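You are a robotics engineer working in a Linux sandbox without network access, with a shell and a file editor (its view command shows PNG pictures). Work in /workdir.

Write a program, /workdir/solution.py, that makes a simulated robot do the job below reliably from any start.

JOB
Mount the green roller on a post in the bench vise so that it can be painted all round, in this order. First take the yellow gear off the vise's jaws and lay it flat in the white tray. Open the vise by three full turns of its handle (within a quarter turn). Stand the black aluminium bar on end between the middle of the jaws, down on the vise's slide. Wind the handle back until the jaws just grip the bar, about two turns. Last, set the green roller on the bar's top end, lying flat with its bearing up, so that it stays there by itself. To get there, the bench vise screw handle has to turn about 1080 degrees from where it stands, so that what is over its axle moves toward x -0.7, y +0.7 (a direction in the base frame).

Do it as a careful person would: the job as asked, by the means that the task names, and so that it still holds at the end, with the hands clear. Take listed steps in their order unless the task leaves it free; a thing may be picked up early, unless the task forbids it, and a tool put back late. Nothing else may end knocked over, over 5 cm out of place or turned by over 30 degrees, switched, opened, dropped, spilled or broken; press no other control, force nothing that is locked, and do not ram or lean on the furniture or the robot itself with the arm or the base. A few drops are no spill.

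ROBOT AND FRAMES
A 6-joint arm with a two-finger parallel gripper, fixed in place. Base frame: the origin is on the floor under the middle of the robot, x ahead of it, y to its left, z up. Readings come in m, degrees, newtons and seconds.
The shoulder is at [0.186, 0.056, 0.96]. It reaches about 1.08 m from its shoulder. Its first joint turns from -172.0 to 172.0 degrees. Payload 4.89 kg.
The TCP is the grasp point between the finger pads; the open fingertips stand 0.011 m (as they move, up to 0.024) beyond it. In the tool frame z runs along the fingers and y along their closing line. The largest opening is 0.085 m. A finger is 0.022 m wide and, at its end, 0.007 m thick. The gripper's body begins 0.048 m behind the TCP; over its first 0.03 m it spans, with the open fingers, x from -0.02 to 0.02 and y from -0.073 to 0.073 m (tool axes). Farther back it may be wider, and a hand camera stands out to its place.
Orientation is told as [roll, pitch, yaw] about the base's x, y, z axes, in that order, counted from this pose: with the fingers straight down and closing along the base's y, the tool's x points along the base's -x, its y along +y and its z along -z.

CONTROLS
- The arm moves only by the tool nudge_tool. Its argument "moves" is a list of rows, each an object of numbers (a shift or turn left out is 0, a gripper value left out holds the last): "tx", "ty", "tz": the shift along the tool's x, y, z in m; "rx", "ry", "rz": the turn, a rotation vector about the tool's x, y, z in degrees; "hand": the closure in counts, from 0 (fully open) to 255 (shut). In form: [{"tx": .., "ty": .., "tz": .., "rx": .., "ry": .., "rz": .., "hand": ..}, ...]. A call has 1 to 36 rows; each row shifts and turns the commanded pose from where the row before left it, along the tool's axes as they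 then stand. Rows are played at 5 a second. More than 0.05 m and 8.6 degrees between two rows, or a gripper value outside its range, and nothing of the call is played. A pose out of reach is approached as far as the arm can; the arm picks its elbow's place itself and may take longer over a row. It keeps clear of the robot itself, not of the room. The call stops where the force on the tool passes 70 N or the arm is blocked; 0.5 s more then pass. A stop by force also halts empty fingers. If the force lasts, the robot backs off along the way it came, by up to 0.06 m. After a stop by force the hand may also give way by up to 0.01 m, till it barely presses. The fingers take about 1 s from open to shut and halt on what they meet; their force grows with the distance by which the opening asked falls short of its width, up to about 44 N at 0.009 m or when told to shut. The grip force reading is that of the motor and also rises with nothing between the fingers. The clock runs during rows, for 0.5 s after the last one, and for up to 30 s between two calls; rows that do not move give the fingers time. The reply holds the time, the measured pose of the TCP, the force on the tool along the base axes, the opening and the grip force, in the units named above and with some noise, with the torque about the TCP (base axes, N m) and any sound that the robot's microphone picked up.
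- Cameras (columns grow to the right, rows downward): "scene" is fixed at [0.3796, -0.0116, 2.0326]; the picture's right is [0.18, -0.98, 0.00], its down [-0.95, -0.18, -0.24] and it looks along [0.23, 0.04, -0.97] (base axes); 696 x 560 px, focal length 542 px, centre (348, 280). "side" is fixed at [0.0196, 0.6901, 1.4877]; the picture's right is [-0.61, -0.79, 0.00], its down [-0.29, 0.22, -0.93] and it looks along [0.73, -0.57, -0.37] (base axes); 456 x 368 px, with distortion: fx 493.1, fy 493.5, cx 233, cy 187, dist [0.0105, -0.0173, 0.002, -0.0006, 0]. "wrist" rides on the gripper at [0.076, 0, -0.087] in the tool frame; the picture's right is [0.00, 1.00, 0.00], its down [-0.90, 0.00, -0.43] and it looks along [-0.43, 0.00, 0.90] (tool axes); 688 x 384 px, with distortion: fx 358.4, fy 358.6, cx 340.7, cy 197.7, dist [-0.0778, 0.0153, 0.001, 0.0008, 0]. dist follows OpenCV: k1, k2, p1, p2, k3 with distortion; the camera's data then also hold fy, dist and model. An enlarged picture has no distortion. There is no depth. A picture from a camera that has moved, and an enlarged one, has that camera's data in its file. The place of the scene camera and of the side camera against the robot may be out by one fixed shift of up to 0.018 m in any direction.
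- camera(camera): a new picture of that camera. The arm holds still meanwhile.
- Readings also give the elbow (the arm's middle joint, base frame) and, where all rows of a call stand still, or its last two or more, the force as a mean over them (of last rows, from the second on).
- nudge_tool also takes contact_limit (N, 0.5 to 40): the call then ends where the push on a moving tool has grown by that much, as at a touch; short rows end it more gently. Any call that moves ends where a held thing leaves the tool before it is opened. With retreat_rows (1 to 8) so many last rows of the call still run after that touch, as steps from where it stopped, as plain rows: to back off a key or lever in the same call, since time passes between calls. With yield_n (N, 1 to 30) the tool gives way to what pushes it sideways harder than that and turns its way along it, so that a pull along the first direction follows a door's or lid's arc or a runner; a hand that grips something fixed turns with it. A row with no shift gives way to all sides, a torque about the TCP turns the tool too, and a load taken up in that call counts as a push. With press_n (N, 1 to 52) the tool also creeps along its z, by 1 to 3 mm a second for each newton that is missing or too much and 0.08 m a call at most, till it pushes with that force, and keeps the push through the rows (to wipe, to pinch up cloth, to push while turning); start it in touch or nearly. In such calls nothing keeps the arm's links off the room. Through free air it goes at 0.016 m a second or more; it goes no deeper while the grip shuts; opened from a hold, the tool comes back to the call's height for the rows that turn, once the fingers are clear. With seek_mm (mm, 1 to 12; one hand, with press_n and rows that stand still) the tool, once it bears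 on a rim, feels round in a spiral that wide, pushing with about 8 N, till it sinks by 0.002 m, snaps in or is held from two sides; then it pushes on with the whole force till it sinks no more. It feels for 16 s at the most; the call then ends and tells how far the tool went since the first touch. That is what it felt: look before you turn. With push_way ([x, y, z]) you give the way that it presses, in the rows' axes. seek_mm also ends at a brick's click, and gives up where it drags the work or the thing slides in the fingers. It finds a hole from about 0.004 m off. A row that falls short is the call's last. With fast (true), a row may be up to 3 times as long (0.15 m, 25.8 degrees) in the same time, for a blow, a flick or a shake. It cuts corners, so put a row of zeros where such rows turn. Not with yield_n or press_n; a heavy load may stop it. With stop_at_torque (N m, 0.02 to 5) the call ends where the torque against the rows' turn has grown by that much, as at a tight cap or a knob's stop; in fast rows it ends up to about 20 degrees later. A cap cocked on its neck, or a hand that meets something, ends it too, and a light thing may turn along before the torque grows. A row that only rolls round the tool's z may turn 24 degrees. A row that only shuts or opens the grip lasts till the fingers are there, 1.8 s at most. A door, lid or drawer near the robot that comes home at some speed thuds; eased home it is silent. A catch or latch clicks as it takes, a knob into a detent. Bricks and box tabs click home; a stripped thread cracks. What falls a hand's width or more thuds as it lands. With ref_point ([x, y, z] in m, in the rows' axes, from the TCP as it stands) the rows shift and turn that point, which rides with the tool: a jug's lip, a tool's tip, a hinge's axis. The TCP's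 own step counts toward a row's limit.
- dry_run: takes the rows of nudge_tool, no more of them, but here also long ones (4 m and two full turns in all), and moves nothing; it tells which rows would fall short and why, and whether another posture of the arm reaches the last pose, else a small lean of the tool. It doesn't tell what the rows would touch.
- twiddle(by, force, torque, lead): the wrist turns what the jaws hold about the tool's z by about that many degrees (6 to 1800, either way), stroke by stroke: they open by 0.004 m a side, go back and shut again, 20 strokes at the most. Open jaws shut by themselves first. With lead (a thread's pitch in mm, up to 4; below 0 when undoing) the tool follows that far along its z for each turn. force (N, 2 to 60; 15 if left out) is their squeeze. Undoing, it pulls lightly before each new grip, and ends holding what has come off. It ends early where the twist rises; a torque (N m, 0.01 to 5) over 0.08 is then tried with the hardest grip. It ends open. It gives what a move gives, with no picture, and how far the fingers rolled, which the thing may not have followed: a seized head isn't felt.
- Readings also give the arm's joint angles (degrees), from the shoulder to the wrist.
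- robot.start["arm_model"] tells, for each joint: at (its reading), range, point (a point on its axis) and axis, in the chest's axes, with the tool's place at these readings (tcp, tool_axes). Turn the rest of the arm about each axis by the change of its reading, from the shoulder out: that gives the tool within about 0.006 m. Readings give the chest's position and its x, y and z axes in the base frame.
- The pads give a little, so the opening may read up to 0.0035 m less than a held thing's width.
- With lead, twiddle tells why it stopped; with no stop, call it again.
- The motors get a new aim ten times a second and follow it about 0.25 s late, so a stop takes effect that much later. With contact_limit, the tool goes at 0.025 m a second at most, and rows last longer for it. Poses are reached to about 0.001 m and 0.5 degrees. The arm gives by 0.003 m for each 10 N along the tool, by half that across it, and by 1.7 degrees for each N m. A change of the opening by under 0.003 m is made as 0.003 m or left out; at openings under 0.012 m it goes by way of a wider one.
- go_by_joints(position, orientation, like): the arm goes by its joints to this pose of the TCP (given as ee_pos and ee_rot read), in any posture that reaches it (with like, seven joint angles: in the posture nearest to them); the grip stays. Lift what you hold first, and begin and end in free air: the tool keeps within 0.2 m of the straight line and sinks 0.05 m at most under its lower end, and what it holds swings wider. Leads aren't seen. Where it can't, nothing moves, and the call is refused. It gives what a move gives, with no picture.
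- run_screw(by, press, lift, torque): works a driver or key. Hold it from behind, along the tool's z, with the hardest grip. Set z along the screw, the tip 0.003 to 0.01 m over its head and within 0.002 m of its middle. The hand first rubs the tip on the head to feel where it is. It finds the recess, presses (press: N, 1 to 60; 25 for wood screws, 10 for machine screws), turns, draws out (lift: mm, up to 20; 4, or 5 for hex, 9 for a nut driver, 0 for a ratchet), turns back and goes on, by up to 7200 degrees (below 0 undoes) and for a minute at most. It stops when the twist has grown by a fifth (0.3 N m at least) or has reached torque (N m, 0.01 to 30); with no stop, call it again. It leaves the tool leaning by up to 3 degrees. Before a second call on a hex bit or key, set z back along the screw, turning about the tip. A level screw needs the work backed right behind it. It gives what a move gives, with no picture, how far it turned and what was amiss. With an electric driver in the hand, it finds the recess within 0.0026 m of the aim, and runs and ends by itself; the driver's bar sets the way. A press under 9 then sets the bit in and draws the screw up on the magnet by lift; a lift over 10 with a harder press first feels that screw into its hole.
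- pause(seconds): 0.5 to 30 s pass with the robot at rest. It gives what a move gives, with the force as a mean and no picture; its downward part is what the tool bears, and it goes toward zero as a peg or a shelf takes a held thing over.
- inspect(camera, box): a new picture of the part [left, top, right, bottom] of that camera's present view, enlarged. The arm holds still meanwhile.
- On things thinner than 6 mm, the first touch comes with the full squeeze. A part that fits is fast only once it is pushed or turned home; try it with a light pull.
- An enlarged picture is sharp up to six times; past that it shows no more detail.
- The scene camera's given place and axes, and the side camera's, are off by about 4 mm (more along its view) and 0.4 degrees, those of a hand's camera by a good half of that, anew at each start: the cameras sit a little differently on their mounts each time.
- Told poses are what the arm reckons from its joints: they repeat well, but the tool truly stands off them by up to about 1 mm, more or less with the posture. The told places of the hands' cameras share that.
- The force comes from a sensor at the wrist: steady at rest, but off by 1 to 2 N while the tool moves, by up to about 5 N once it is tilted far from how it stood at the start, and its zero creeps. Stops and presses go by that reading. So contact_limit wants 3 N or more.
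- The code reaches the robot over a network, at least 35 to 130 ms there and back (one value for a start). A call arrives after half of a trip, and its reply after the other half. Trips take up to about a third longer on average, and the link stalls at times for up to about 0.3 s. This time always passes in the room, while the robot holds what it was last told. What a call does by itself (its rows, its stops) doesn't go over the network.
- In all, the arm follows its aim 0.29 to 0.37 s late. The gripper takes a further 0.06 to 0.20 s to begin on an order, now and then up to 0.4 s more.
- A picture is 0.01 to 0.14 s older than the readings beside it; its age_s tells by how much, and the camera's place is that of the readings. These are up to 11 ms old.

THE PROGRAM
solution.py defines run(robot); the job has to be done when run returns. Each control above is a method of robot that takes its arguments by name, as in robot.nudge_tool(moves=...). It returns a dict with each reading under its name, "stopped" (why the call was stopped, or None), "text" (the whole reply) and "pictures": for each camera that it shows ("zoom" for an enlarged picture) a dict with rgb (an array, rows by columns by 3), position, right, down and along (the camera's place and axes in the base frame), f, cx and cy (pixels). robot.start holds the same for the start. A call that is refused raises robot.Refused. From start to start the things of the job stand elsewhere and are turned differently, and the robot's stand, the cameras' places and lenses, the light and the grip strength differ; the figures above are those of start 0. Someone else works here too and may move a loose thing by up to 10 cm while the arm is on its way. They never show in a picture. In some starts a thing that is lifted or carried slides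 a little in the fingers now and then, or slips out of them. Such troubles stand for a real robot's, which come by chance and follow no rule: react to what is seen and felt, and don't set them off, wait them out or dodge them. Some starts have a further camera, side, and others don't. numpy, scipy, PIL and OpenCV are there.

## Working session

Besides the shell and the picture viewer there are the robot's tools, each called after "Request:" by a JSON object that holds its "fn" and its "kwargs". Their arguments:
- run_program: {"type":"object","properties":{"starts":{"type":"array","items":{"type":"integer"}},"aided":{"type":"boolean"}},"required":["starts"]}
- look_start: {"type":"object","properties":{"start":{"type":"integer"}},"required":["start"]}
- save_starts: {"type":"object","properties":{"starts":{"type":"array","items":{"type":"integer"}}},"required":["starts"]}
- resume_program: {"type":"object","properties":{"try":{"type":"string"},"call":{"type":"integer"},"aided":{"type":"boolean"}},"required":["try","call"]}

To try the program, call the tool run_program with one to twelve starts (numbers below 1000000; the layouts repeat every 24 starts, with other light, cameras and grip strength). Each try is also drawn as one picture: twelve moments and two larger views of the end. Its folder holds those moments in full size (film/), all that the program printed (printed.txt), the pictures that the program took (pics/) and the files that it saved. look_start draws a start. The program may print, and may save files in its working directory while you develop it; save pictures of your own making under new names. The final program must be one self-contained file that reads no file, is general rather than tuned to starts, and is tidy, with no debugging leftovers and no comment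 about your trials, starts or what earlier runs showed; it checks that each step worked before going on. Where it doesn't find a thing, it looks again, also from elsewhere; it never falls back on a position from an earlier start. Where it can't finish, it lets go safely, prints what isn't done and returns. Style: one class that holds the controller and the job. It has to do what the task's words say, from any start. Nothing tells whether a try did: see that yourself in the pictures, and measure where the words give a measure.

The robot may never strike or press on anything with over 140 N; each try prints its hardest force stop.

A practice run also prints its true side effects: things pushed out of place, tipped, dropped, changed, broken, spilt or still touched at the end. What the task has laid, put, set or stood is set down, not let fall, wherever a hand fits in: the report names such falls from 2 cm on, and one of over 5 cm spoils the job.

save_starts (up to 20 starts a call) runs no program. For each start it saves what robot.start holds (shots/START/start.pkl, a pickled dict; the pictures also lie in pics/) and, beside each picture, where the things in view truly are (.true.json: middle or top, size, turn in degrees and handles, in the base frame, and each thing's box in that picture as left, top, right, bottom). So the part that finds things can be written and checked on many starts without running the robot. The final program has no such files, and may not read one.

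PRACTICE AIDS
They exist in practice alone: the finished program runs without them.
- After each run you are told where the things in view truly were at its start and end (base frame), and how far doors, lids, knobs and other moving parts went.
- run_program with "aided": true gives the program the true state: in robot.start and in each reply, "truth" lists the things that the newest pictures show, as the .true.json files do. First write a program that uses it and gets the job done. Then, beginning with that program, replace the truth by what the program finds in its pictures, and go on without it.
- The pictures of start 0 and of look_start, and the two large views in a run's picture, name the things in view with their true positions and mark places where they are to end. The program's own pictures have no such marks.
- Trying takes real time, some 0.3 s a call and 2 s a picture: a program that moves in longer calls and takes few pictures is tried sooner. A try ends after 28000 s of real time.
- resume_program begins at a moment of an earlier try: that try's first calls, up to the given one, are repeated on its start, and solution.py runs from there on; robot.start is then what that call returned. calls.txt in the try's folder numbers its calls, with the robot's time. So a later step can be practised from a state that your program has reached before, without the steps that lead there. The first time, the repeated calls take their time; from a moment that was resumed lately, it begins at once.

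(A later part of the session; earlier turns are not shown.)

```bash
cd /workdir && cut -c1-230 runs/015_start5/log.txt
```

```text
 #1 [0] spot_vise -> (P[ 388.9 -492.7    0. ] y-180 t0.0, 0.8281)  (0.9s)
 #1 [0] search tray -> (P[-603.3    8.3  885. ] y179 t0.0, 0.9063)  (3.8s)
 #1 [0] search gear -> (P[   2.5    5.1 1042. ] y0 t0.0, 0.9598)  (0.1s)
 #1 [0] search roller -> (P[-485.4    4.5  885. ] y0 t0.0, 0.9403)  (0.1s)
 #1 [0] search bar -> (P[-395.5   19.4  895. ] y110 t0.0, 0.7921)  (1.4s)
 #3 [9] look_at (-0.05, 0, 1) gear 15 -> wrist tool P[ -49.1    0.8 1180.9] y45 t15.2 (0.1s)
 #5 [14] look_at (-0.05, 0, 1) gear 15 -> wrist tool P[ -49.1   -1.1 1181.2] y-60 t15.3 (0.1s)
 #7 [19] look_at (-0.05, 0, 1) gear 15 -> wrist tool P[ -62.6   -0.2 1241.2] y-180 t14.8 (0.1s)
 #7 [19] calibrate -> 0.5253 vise P[ 372.4 -496.     0. ] y180 t0.0 179.84 mount (array([ 0.0009,  0.0023, -0.0031]), array([-0.1301,  0.2495,  0.0638])) (3.0s)
   #9 [28] look_at [-0.6033  0.0083  0.885 ] tray -> wrist tool P[-546.9   -7.4 1047.1] y165 t35.1 (0.1s)
   #9 [28] search tray -> (P[-606.     8.3  885. ] y0 t0.0, 0.9903)  (1.9s)
 #9 [28] find tray -> P[-606.     8.3  885. ] y0 t0.0  (1.9s)
     #11 [35] look_at [0.0025 0.0051 1.042 ] gear -> wrist tool P[  22.7  -15.3 1150.8] y135 t25.1 (0.1s)
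     #11 [35] search gear -> (P[   3.2    2.5 1042. ] y0 t0.0, 0.8936)  (0.1s)
   #11 [35] find gear -> P[   3.2    2.5 1042. ] y0 t0.0  (0.2s)
   #11 [35] plan_transfer gear -> (P[   4.3   -5.6 1076.2] y-83 t41.0, arr(34, 4, 4), P[-599.5    3.3  923.2] y-38 t41.0, True)  (1.0s)
     #14 [43] refine gear P[   3.2    2.5 1042. ] y0 t0.0 -> (P[   2.9    4.4 1042. ] y0 t0.0, 0.4528)  (0.0s)
   #14 [43] has_moved gear -> True  (0.1s)
     #17 [48] look_at [0.0032 0.0025 1.042 ] gear -> wrist tool P[   3.7   32.7 1151.5] y-90 t25.1 (0.1s)
     #17 [48] search gear -> (P[   3.5    3.8 1042. ] y0 t0.0, 0.925)  (0.1s)
   #17 [48] find gear -> P[   3.5    3.8 1042. ] y0 t0.0  (0.2s)
   #17 [48] plan_transfer gear -> (P[   4.6   -4.3 1076.2] y-83 t41.0, arr(34, 4, 4), P[-599.5    3.3  923.2] y-38 t41.0, True)  (1.0s)
 #21 [58] take gear -> (arr(34, 4, 4), P[-599.5    3.3  923.2] y-38 t41.0, True) grip [16.2  0.  31.2] load P[   3.9    4.8 1042.6] y97 t0.3 gap 0.0177 39.9N (2.7s)
     #24 [66] refine tray P[-606.     8.3  885. ] y0 t0.0 -> (P[-606.8    8.9  885. ] y-1 t0.0, 0.8583)  (0.1s)
   #24 [66] has_moved tray -> False  (0.1s)
     #26 STOP stopped in row 11: the force on the tool changed by as much as was ask [-0.4 -1.8 -0.3] 0.0177
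     #27 STOP stopped in row 5: the force on the tool changed by as much as was aske [-0.6 -1.8 -0.4] 0.0177
   #27 [73] lower P[-599.5    3.3  923.2] y-38 t41.0 -> True dz 0.8 (0.0s)
 #29 [76] deliver -> True  (0.2s)
   #32 [83] look_at [-0.6058  0.0084  0.8898] gear -> wrist tool P[-573.2  -48.7  982.6] y120 t44.7 (0.1s)
   #32 [83] search gear -> (P[-605.3    7.4  889. ] y0 t0.0, 0.9562)  (0.1s)
 #32 [83] find gear -> P[-605.3    7.4  889. ] y0 t0.0  (0.2s)
 #32 [83] plan_crank -> [ 40   0 100 -90]  (0.2s)
   #34 [88] look_at (0.008, 0, 1.042) -> wrist tool P[   0.4  -29.8 1148.2] y75 t25.2 (0.1s)
 #34 [88] look_at_gap -> 0.0175  (0.1s)
 #41 [123] wind -> None  (0.4s)
   #45 [134] look_at (0.014, 0, 1.042) -> wrist tool P[  28.1   23.8 1151.1] y-120 t25.0 (0.3s)
 #45 [134] look_at_gap -> 0.0291  (0.3s)
     #47 [137] look_at [-0.3955  0.0194  0.895 ] bar -> wrist tool P[-368.9   33.8 1003.5] y-150 t24.9 (0.1s)
     #47 [137] search bar -> (P[-396.3   18.9  895. ] y111 t0.0, 0.93)  (1.1s)
   #47 [137] find bar -> P[-396.3   18.9  895. ] y111 t0.0  (1.1s)
   #47 [137] plan_transfer bar -> (P[-378.7  -27.9  912.2] y111 t40.0, arr(51, 4, 4), P[  14.   -17.2 1075. ] y-90 t50.0, True)  (0.2s)
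     #51 [150] refine bar P[-396.3   18.9  895. ] y111 t0.0 -> (P[-383.6   -6.8  895. ] y115 t0.0, 0.01417)  (0.3s)
   #51 [150] has_moved bar -> True  (0.3s)
     #54 [153] look_at [-0.3963  0.0189  0.895 ] bar -> wrist tool P[-388.    -9.8 1003.6] y105 t24.9 (0.1s)
     #54 [153] search bar -> (P[-454.6   57.9  895. ] y110 t0.0, 0.8772)  (1.1s)
     #56 [156] look_at [-0.4546  0.0579  0.895 ] bar -> wrist tool P[-447.4   28.3 1004.9] y105 t24.9 (0.0s)
     #56 [156] search bar -> (P[-454.8   57.7  895. ] y110 t0.0, 0.9276)  (1.2s)
   #56 [156] find bar -> P[-454.8   57.7  895. ] y110 t0.0  (2.4s)
   #56 [156] plan_transfer bar -> (P[-461.2   75.7  914. ] y110 t30.0, arr(12, 4, 4), P[-386.4   18.   914. ] y110 t30.0, False)  (0.5s)
     #59 [160] refine bar P[-454.8   57.7  895. ] y110 t0.0 -> (P[-454.8   57.8  895. ] y110 t0.0, 0.975)  (0.3s)
   #59 [160] has_moved bar -> False  (0.3s)
 #61 [165] take bar -> (arr(12, 4, 4), P[-386.4   18.   914. ] y110 t30.0, False) grip [-26.1   0.    6.9] load P[-455.1   58.4  895.2] y110 t0.2 gap 0.0200 39.8N (5.1s)
     #64 STOP stopped in row 11: the force on the tool changed by as much as was ask [-0.1 -1.2  1. ] 0.02
   #64 [171] lower P[-386.4   18.   914. ] y110 t30.0 -> True dz 0.2 (0.0s)
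 #66 [174] deliver -> False  (0.0s)
     #69 [177] look_at [-0.3788  0.0002  0.8952] bar -> wrist tool P[-370.1  -29.  1003.1] y105 t25.3 (0.1s)
     #69 [177] search bar -> (P[-379.4   -0.1  895. ] y110 t0.0, 0.8685)  (1.1s)
   #69 [177] find bar -> P[-379.4   -0.1  895. ] y110 t0.0  (1.2s)
   #69 [177] plan_transfer bar -> (P[-362.4  -47.1  912.2] y110 t40.0, arr(51, 4, 4), P[  14.   -17.2 1075. ] y-90 t50.0, True)  (0.2s)
     #72 [181] refine bar P[-379.4   -0.1  895. ] y110 t0.0 -> (P[-379.8    0.9  895. ] y110 t0.0, 0.8163)  (0.3s)
   #72 [181] has_moved bar -> False  (0.3s)
 #74 [186] take bar -> (arr(51, 4, 4), P[  14.   -17.2 1075. ] y-90 t50.0, True) grip [27.2 -0.  45.3] load P[-379.8   -0.1  895.3] y110 t0.2 gap 0.0200 39.9N (1.7s)
   #78 [198] has_slid -> True grip [25.7 -0.  49.9] load P[  14.1    4.7 1117.7] y85 t87.9 gap 0.0200 39.5N (0.1s)
   #78 [198] plan_release -> (arr(7, 4, 4), P[  14.   -20.  1077.5] y-90 t48.1)  (0.0s)
   #81 [201] has_slid -> False grip [25.7 -0.  49.9] load P[  14.1    0.8 1118.9] y90 t89.9 gap 0.0200 39.9N (0.1s)
     #83 STOP stopped in row 11: the force on the tool changed by as much as was ask [ 0.3 -1.3  0.9] 0.02
   #83 [208] lower P[  14.   -20.  1077.5] y-90 t48.1 -> True dz 0.1 (0.0s)
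   #84 [208] has_slid -> True grip [26.3 -0.  49.9] load P[  14.5   -1.4 1024.6] y-89 t85.8 gap 0.0200 39.5N (0.1s)
   #85 [210] plan_release -> (arr(3, 4, 4), P[  14.   -23.2 1076.4] y-90 t52.1)  (0.0s)
   #88 [213] has_slid -> True grip [25.6 -0.  50.6] load P[  14.     0.9 1120.6] y90 t86.5 gap 0.0200 39.1N (0.1s)
   #88 [213] plan_release -> (arr(7, 4, 4), P[  14.   -21.1 1077.6] y-90 t48.7)  (0.0s)
   #91 [216] has_slid -> False grip [25.6 -0.  50.6] load P[  13.4    1.5 1118.8] y152 t89.8 gap 0.0200 39.5N (0.1s)
     #93 STOP stopped in row 12: the force on the tool changed by as much as was ask [-0.1 -0.6  2.9] 0.02
   #93 [223] lower P[  14.   -21.1 1077.6] y-90 t48.7 -> True dz -0.3 (0.0s)
   #94 [223] has_slid -> True grip [25.1 -0.  47.8] load P[  14.6   -2.3 1026.8] y-90 t84.1 gap 0.0200 39.8N (0.1s)
   #95 [224] plan_release -> (arr(4, 4, 4), P[  14.   -24.4 1073.2] y-90 t54.5)  (0.0s)
   #98 [228] has_slid -> True grip [25.3 -0.  51.2] load P[  13.9    2.3 1117.8] y88 t84.7 gap 0.0200 39.3N (0.1s)
   #98 [228] plan_release -> (arr(7, 4, 4), P[  14.   -21.9 1077.7] y-90 t48.9)  (0.0s)
   #101 [231] has_slid -> False grip [25.3 -0.  51.2] load P[  14.7    0.2 1119.4] y123 t89.7 gap 0.0200 40.0N (0.1s)
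     #103 STOP stopped in row 12: the force on the tool changed by as much as was ask [ 0.  -1.   1.7] 0.02
   #103 [238] lower P[  14.   -21.9 1077.7] y-90 t48.9 -> True dz -0.3 (0.0s)
   #104 [238] has_slid -> True grip [25.6 -0.  49.1] load P[  14.8   -2.2 1025.9] y-88 t85.3 gap 0.0200 40.0N (0.1s)
   #105 [239] plan_release -> (arr(37, 4, 4), P[-323.   -34.8  919.4] y30 t36.3)  (0.1s)
     #108 STOP stopped in row 11: the force on the tool changed by as much as was ask [0.3 1.4 1.2] 0.02
     #109 STOP stopped in row 8: the force on the tool changed by as much as was aske [0.5 1.4 2.4] 0.02
     #110 STOP stopped in row 6: the force on the tool changed by as much as was aske [0.  1.3 3.1] 0.02
   #110 [257] lower P[-323.   -34.8  919.4] y30 t36.3 -> True dz 15.6 (0.0s)
 #112 [260] deliver -> False  (1.4s)
     #115 [263] look_at [-0.2802 -0.0099  0.9109] bar -> wrist tool P[-306.4  -25.2 1019.5] y30 t25.0 (0.1s)
     #115 [263] search bar -> (P[-278.    -7.5  895. ] y30 t0.0, 0.8825)  (1.2s)
   #115 [263] find bar -> P[-278.    -7.5  895. ] y30 t0.0  (1.3s)
   #115 [263] plan_transfer bar -> (P[-319.5  -31.4  913. ] y30 t30.0, arr(37, 4, 4), P[  14.   -18.  1072.9] y-90 t60.0, True)  (0.3s)
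     #118 [267] refine bar P[-278.    -7.5  895. ] y30 t0.0 -> (P[-277.6   -7.1  895. ] y30 t0.0, 0.903)  (0.3s)
   #118 [267] has_moved bar -> False  (0.3s)
 #120 [272] take bar -> (arr(37, 4, 4), P[  14.   -18.  1072.9] y-90 t60.0, True) grip [32.5 -0.  39.6] load P[-277.6   -7.4  895.6] y30 t0.1 gap 0.0200 39.7N (1.9s)
   #123 [282] has_slid -> True grip [29.1 -0.  45.7] load P[  14.7    6.5 1118.2] y94 t85.3 gap 0.0200 40.0N (0.1s)
   #123 [282] plan_release -> (arr(7, 4, 4), P[  14.   -21.  1074.9] y-90 t55.4)  (0.0s)
   #126 [285] has_slid -> False grip [29.1 -0.  45.7] load P[  13.7    0.2 1119.2] y-55 t89.9 gap 0.0200 39.2N (0.1s)
     #128 STOP stopped in row 11: the force on the tool changed by as much as was ask [-0.9 -0.6  2.9] 0.02
   #128 [292] lower P[  14.   -21.  1074.9] y-90 t55.4 -> True dz 0.4 (0.0s)
   #129 [292] has_slid -> False grip [29.1 -0.  45.7] load P[  13.7    0.4 1025.4] y90 t90.0 gap 0.0200 39.8N (0.1s)
 #131 [295] deliver -> True  (0.4s)
   #134 [298] look_at (0.014, 0, 1.042) bar -30 (82, 90, 98, 262, 270, 278) -> wrist tool P[  13.1  -72.3 1129.1] y-90 t30.3 (0.1s)
 #134 [298] bar_stands -> True post [ 0.0145 -0.0043  1.085 ] (0.1s)
 #134 [298] plan_crank -> [ 32   0 100 -90]  (0.4s)
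 #139 [326] wind -> None  (0.5s)
 #140 [327] push_on_handle -> -6.023  (0.0s)
 #141 [329] push_on_handle -> -4.781  (0.0s)
 #142 [331] push_on_handle -> -4.576  (0.0s)
 #143 [332] push_on_handle -> -3.548  (0.0s)
 #144 [334] push_on_handle -> -3.109  (0.0s)
 #145 [336] push_on_handle -> -0.2877  (0.0s)
 #146 [337] push_on_handle -> -0.2201  (0.0s)
 #147 [339] push_on_handle -> 0.1515  (0.0s)
 #148 [341] push_on_handle -> 0.7531  (0.0s)
 #149 [342] push_on_handle -> 1.864  (0.0s)
 #150 [344] push_on_handle -> 3.851  (0.0s)
   #154 [354] look_at (0.009944, 0, 1.042) bar -30 (82, 90, 98, 262, 270, 278) -> wrist tool P[  17.8   55.6 1140.3] y82 t20.1 (0.3s)
 #154 [354] bar_stands -> True post [0.01   0.0014 1.085 ] (0.4s)
     #156 [358] look_at [-0.4854  0.0045  0.885 ] roller -> wrist tool P[-478.   -23.3  994.9] y105 t24.9 (0.1s)
     #156 [358] search roller -> (P[-487.2    3.2  885. ] y0 t0.0, 0.964)  (0.1s)
   #156 [358] find roller -> P[-487.2    3.2  885. ] y0 t0.0  (0.2s)
   #156 [358] plan_transfer roller -> (P[-485.3    1.3  909.8] y-45 t20.0, arr(29, 4, 4), P[  10.    -1.3 1109.8] y-90 t20.0, True)  (0.7s)
     #159 [366] refine roller P[-487.2    3.2  885. ] y0 t0.0 -> (P[-486.8    5.3  885. ] y0 t0.0, 0.8709)  (0.0s)
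   #159 [366] has_moved roller -> False  (0.1s)
 #161 [371] take roller -> (arr(29, 4, 4), P[  10.    -1.3 1109.8] y-90 t20.0, True) grip [ 5.9  0.  24.2] load P[-487.1    3.3  884.9] y135 t0.1 gap 0.0484 39.3N (0.9s)
   #164 [379] has_slid -> True grip [ 5.1  0.  34.6] load P[  10.5    4.9 1091. ] y90 t15.8 gap 0.0484 39.4N (0.1s)
   #164 [379] plan_release -> (arr(5, 4, 4), P[  10.   -14.6 1116.1] y-90 t35.6)  (0.0s)
   #167 [382] has_slid -> True grip [ 2.7  0.  40.8] load P[   9.4    7.5 1099.2] y90 t0.1 gap 0.0484 39.6N (0.2s)
   #167 [382] plan_release -> (arr(3, 4, 4), P[  10.   -20.2 1119.7] y-90 t35.7)  (0.0s)
   #170 [384] has_slid -> False grip [ 2.7  0.  40.8] load P[   9.5    1.  1101.1] y90 t0.1 gap 0.0484 40.1N (0.1s)
   #172 [390] lower P[  10.   -20.2 1119.7] y-90 t35.7 -> False dz -8.0 (0.0s)
   #173 [390] plan_release -> None  (0.8s)
   #173 [390] plan_release -> None  (1.1s)
 #173 [390] plan_release -> None  (1.1s)
 #174 STOP stopped in row 4: the force on the tool changed by as much as was aske [ 0.2 -0.8  2.6] 0.0484
```

```bash
cd /workdir && cat dev/sheet.py; for r in 014_start0 015_start2 015_start5 015_start6 015_start7 015_start8; do ls runs/$r/pics/*_wrist.png | tail -6 | tr '\n' ' '; echo; grep -A4 "take roller" runs/$r/log.txt | cut -c1-200; done
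```

```text
import sys,glob,cv2,numpy as np
from PIL import Image
def sheet(fs,out,cols=4,scale=.5):
    ims=[]
    for f in fs:
        im=cv2.resize(np.array(Image.open(f).convert('RGB')),None,fx=scale,fy=scale,interpolation=cv2.INTER_AREA)
        cv2.putText(im,f.split('/')[-1][:3],(3,14),0,.5,(255,0,0),1); ims.append(im)
    while len(ims)%cols: ims.append(0*ims[0])
    Image.fromarray(np.vstack([np.hstack(ims[k:k+cols]) for k in range(0,len(ims),cols)])).save(out)
if __name__=='__main__':
    fs=sorted(glob.glob(sys.argv[1]+'/pics/*_wrist.png'))[int(sys.argv[2]):int(sys.argv[3])]
    sheet(fs,'v/a.png',int(sys.argv[4]) if len(sys.argv)>4 else 4,float(sys.argv[5]) if len(sys.argv)>5 else .5)
runs/014_start0/pics/123_wrist.png runs/014_start0/pics/126_wrist.png runs/014_start0/pics/128_wrist.png runs/014_start0/pics/131_wrist.png runs/014_start0/pics/137_wrist.png runs/014_start0/pics/145_wrist.png 
 #106 [254] take roller -> (arr(29, 4, 4), P[  10.5   -1.2 1108.8] y-90 t10.0, True) grip [ 2.8 -0.  23.7] load P[-487.2    1.6  885. ] y150 t0.3 gap 0.0501 42.7N (0.7s)
   #109 [262] has_slid -> False grip [ 2.8 -0.  23.7] load P[  10.3   -2.1 1101.4] y90 t0.3 gap 0.0501 42.8N (0.1s)
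     #111 STOP stopped in row 13: the force on the tool changed by as much as was ask [ 0.3 -0.2  1.6] 0.0501
   #111 [266] lower P[  10.5   -1.2 1108.8] y-90 t10.0 -> True dz -0.0 (0.0s)
 #113 [270] deliver -> True  (0.1s)
runs/015_start2/pics/078_wrist.png runs/015_start2/pics/109_wrist.png runs/015_start2/pics/111_wrist.png runs/015_start2/pics/115_wrist.png runs/015_start2/pics/120_wrist.png runs/015_start2/pics/128_wrist.png 
 #90 [244] take roller -> (arr(29, 4, 4), P[   7.5   -0.5 1108.8] y-0 t10.0, True) grip [-2.8  0.  23.7] load P[-486.5    2.5  885. ] y-142 t0.1 gap 0.0497 33.4N (1.0s)
   #93 [252] has_slid -> False grip [-2.8  0.  23.7] load P[   8.9   -3.9 1100.9] y180 t0.1 gap 0.0497 33.3N (0.2s)
     #95 STOP stopped in row 12: the force on the tool changed by as much as was ask [-0.1  0.   0.8] 0.0497
   #95 [257] lower P[   7.5   -0.5 1108.8] y-0 t10.0 -> True dz -0.0 (0.0s)
 #97 [260] deliver -> True  (0.2s)
runs/015_start5/pics/185_wrist.png runs/015_start5/pics/187_wrist.png runs/015_start5/pics/190_wrist.png runs/015_start5/pics/196_wrist.png runs/015_start5/pics/199_wrist.png runs/015_start5/pics/202_wrist.png 
 #161 [371] take roller -> (arr(29, 4, 4), P[  10.    -1.3 1109.8] y-90 t20.0, True) grip [ 5.9  0.  24.2] load P[-487.1    3.3  884.9] y135 t0.1 gap 0.0484 39.3N (0.9s)
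   #164 [379] has_slid -> True grip [ 5.1  0.  34.6] load P[  10.5    4.9 1091. ] y90 t15.8 gap 0.0484 39.4N (0.1s)
   #164 [379] plan_release -> (arr(5, 4, 4), P[  10.   -14.6 1116.1] y-90 t35.6)  (0.0s)
   #167 [382] has_slid -> True grip [ 2.7  0.  40.8] load P[   9.4    7.5 1099.2] y90 t0.1 gap 0.0484 39.6N (0.2s)
   #167 [382] plan_release -> (arr(3, 4, 4), P[  10.   -20.2 1119.7] y-90 t35.7)  (0.0s)
runs/015_start6/pics/078_wrist.png runs/015_start6/pics/106_wrist.png runs/015_start6/pics/109_wrist.png runs/015_start6/pics/112_wrist.png runs/015_start6/pics/118_wrist.png runs/015_start6/pics/126_wrist.png 
 #89 [231] take roller -> (arr(29, 4, 4), P[   8.7   -0.8 1108.8] y-8 t10.0, True) grip [-2.8 -0.  23.7] load P[-486.4    0.8  885.4] y-150 t0.1 gap 0.0499 33.6N (1.0s)
   #92 [239] has_slid -> False grip [-2.8 -0.  23.7] load P[  10.3   -1.5 1100.3] y172 t0.5 gap 0.0492 31.3N (0.1s)
     #94 STOP stopped in row 11: the force on the tool changed by as much as was ask [-0.5 -0.4  0.6] 0.0492
   #94 [243] lower P[   8.7   -0.8 1108.8] y-8 t10.0 -> True dz 0.2 (0.0s)
 #96 [246] deliver -> True  (0.2s)
runs/015_start7/pics/077_wrist.png runs/015_start7/pics/105_wrist.png runs/015_start7/pics/108_wrist.png runs/015_start7/pics/111_wrist.png runs/015_start7/pics/117_wrist.png runs/015_start7/pics/125_wrist.png 
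 #87 [227] take roller -> (arr(29, 4, 4), P[   9.5   -5.2 1108.8] y-90 t10.0, True) grip [ 2.8  0.  23.7] load P[-486.     2.4  885.2] y127 t0.4 gap 0.0495 27.8N (0.9s)
   #90 [234] has_slid -> False grip [ 2.8  0.  23.7] load P[   9.1   -1.8 1102.4] y90 t0.4 gap 0.0495 28.0N (0.1s)
     #92 STOP stopped in row 11: the force on the tool changed by as much as was ask [0.8 0.6 0.8] 0.0495
   #92 [239] lower P[   9.5   -5.2 1108.8] y-90 t10.0 -> True dz -0.0 (0.0s)
 #94 [242] deliver -> True  (0.2s)
runs/015_start8/pics/095_wrist.png runs/015_start8/pics/123_wrist.png runs/015_start8/pics/125_wrist.png runs/015_start8/pics/128_wrist.png runs/015_start8/pics/134_wrist.png runs/015_start8/pics/143_wrist.png 
 #104 [255] take roller -> (arr(29, 4, 4), P[  10.1    2.1 1109.8] y-98 t20.0, True) grip [-5.9  0.  24.2] load P[-487.5    2.9  886. ] y15 t0.3 gap 0.0484 26.6N (0.9s)
   #107 [263] has_slid -> False grip [-5.9  0.  24.2] load P[  10.3    1.4 1101.2] y83 t0.3 gap 0.0484 26.8N (0.1s)
     #109 STOP stopped in row 11: the force on the tool changed by as much as was ask [ 0.3 -0.9 -0.2] 0.0484
     #110 STOP stopped in row 4: the force on the tool changed by as much as was aske [ 0.6 -1.1  0.1] 0.0484
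   #110 [268] lower P[  10.1    2.1 1109.8] y-98 t20.0 -> True dz 1.0 (0.0s)
```

```bash
cd /workdir && python3 - <<'E'
import sys; sys.path.insert(0,'dev')
from sheet import sheet
fs=['runs/014_start0/pics/137_wrist.png','runs/015_start2/pics/120_wrist.png','runs/015_start5/pics/196_wrist.png','runs/015_start5/pics/199_wrist.png','runs/015_start5/pics/202_wrist.png','runs/015_start6/pics/118_wrist.png','runs/015_start7/pics/117_wrist.png','runs/015_start8/pics/134_wrist.png']
import cv2,numpy as np
from PIL import Image
ims=[np.array(Image.open(f).convert('RGB'))[90:340,190:490] for f in fs]
Image.fromarray(np.vstack([np.hstack(ims[:4]),np.hstack(ims[4:])])).save('v/a.png')
E
```

```text
(no output)
```

View /workdir/v/a.png

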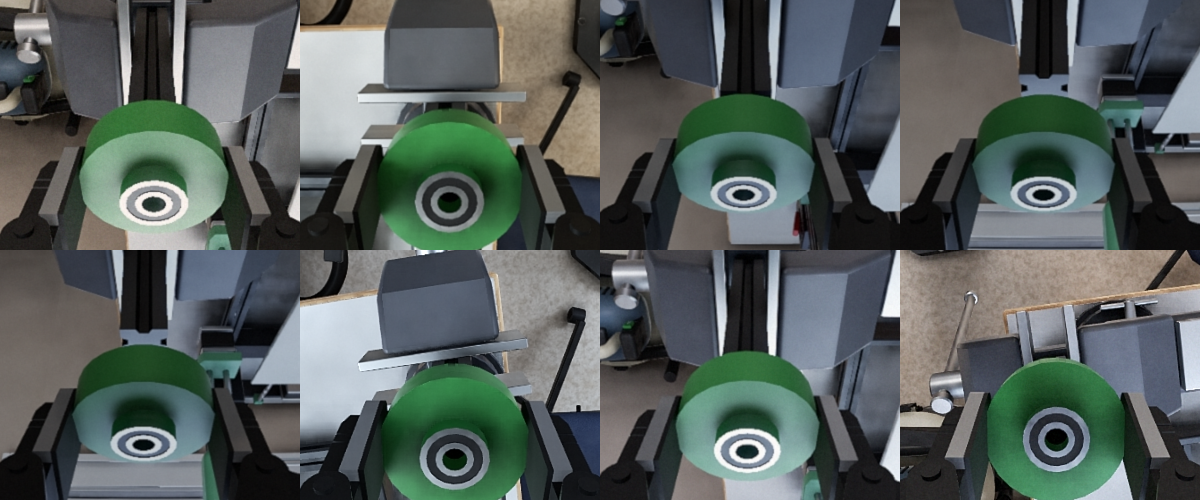

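```bash
cd /workdir && tail -n 14 runs/015_start1/log.txt | cut -c1-220; tail -n 14 runs/015_start3/log.txt | cut -c1-220; grep -B3 -A3 "plan_crank" runs/015_start4/log.txt | cut -c1-200; tail -3 runs/015_start4/log.txt| cut -c1-200; cat runs/015_start4/printed.txt
```

```text
     #17 [46] look_at [0.0034 0.0038 1.042 ] gear -> wrist tool P[  24.6   24.8 1150.5] y-135 t24.7 (0.1s)
     #17 [46] search gear -> (P[   3.9    4.2 1042. ] y0 t0.0, 0.9205)  (0.1s)
   #17 [46] find gear -> P[   3.9    4.2 1042. ] y0 t0.0  (0.2s)
   #17 [46] plan_transfer gear -> (P[   6.4   -4.8 1075.5] y-75 t46.0, arr(34, 4, 4), P[-598.1    6.8  922.5] y-38 t46.0, True)  (1.0s)
 #21 [57] take gear -> (arr(34, 4, 4), P[-598.1    6.8  922.5] y-38 t46.0, True) grip [17.6  0.  30. ] load P[   4.     4.5 1042.1] y105 t0.2 gap 0.0171 27.0N (2.4s)
     #24 [65] refine tray P[-605.6   12.5  885. ] y0 t0.0 -> (P[-605.9    7.7  885. ] y-0 t0.0, 0.508)  (0.1s)
   #24 [65] has_moved tray -> True  (0.1s)
     #26 [71] look_at [-0.6056  0.0125  0.885 ] tray -> wrist tool P[-558.4    0.7  987.5] y165 t35.0 (0.1s)
     #26 [71] search tray -> (P[-605.5    7.4  885. ] y-0 t0.0, 0.951)  (1.2s)
   #26 [71] find tray -> P[-605.5    7.4  885. ] y-0 t0.0  (1.2s)
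   #26 [71] plan_release -> None  (0.7s)
   #26 [71] plan_release -> None  (0.8s)
 #26 [71] plan_release -> None  (0.8s)
 #27 STOP stopped in row 17: the force on the tool changed by as much as was ask [-0.2 -0.2  1.4] 0.0168
   #11 [35] find gear -> P[   3.1    3.7 1042. ] y0 t0.0  (0.2s)
   #11 [35] plan_transfer gear -> (P[  -2.6   -3.7 1075.5] y-128 t46.0, arr(35, 4, 4), P[-611.2   -9.3  922.5] y-22 t46.0, True)  (1.8s)
     #14 [45] refine gear P[   3.1    3.7 1042. ] y0 t0.0 -> (P[   6.4    4.7 1042. ] y0 t0.0, 0.8571)  (0.0s)
   #14 [45] has_moved gear -> False  (0.1s)
 #16 [49] take gear -> (arr(35, 4, 4), P[-611.2   -9.3  922.5] y-22 t46.0, True) grip [17.6 -0.  30. ] load P[   3.7    4.  1042.2] y52 t0.3 gap 0.0177 42.5N (2.2s)
     #19 [57] refine tray P[-619.9   -5.7  885. ] y171 t0.0 -> (P[-619.2   -4.   885. ] y171 t0.0, 0.4624)  (0.0s)
   #19 [57] has_moved tray -> True  (0.1s)
     #21 [63] look_at [-0.6199 -0.0057  0.885 ] tray -> wrist tool P[-572.9  -17.5  986.7] y165 t35.0 (0.1s)
     #21 [63] search tray -> (P[-619.5   -5.4  885. ] y171 t0.0, 0.893)  (0.9s)
   #21 [63] find tray -> P[-619.5   -5.4  885. ] y171 t0.0  (1.0s)
   #21 [63] plan_release -> None  (0.8s)
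   #21 [63] plan_release -> None  (0.3s)
 #21 [63] plan_release -> None  (0.3s)
 #22 STOP stopped in row 17: the force on the tool changed by as much as was ask [ 1.  -0.3  0. ] 0.0177
   #27 [66] look_at [-0.6971  0.0016  0.8893] gear -> wrist tool P[-671.1  -12.8 1058.2] y150 t24.6 (0.1s)
   #27 [66] search gear -> (P[-699.5    1.1  889. ] y0 t0.0, 0.9482)  (0.1s)
 #27 [66] find gear -> P[-699.5    1.1  889. ] y0 t0.0  (0.2s)
 #27 [66] plan_crank -> [-32   0  76 -90]  (0.4s)
   #29 [74] look_at (0.008, 0, 1.042) -> wrist tool P[  34.4  -12.3 1149.1] y150 t25.3 (0.1s)
 #29 [74] look_at_gap -> 0.0175  (0.1s)
 #36 [108] wind -> None  (0.3s)
 #57 [158] deliver -> True  (0.3s)
   #60 [161] look_at (0.014, 0, 1.042) bar -30 (82, 90, 98, 262, 270, 278) -> wrist tool P[   4.3  -71.9 1129. ] y-98 t30.3 (0.1s)
 #60 [161] bar_stands -> True post [ 0.0115 -0.0046  1.085 ] (0.1s)
Stopped: the hand cannot go round the handle's axle. Not done: wind the jaws onto the bar; set the roller on the bar.
```

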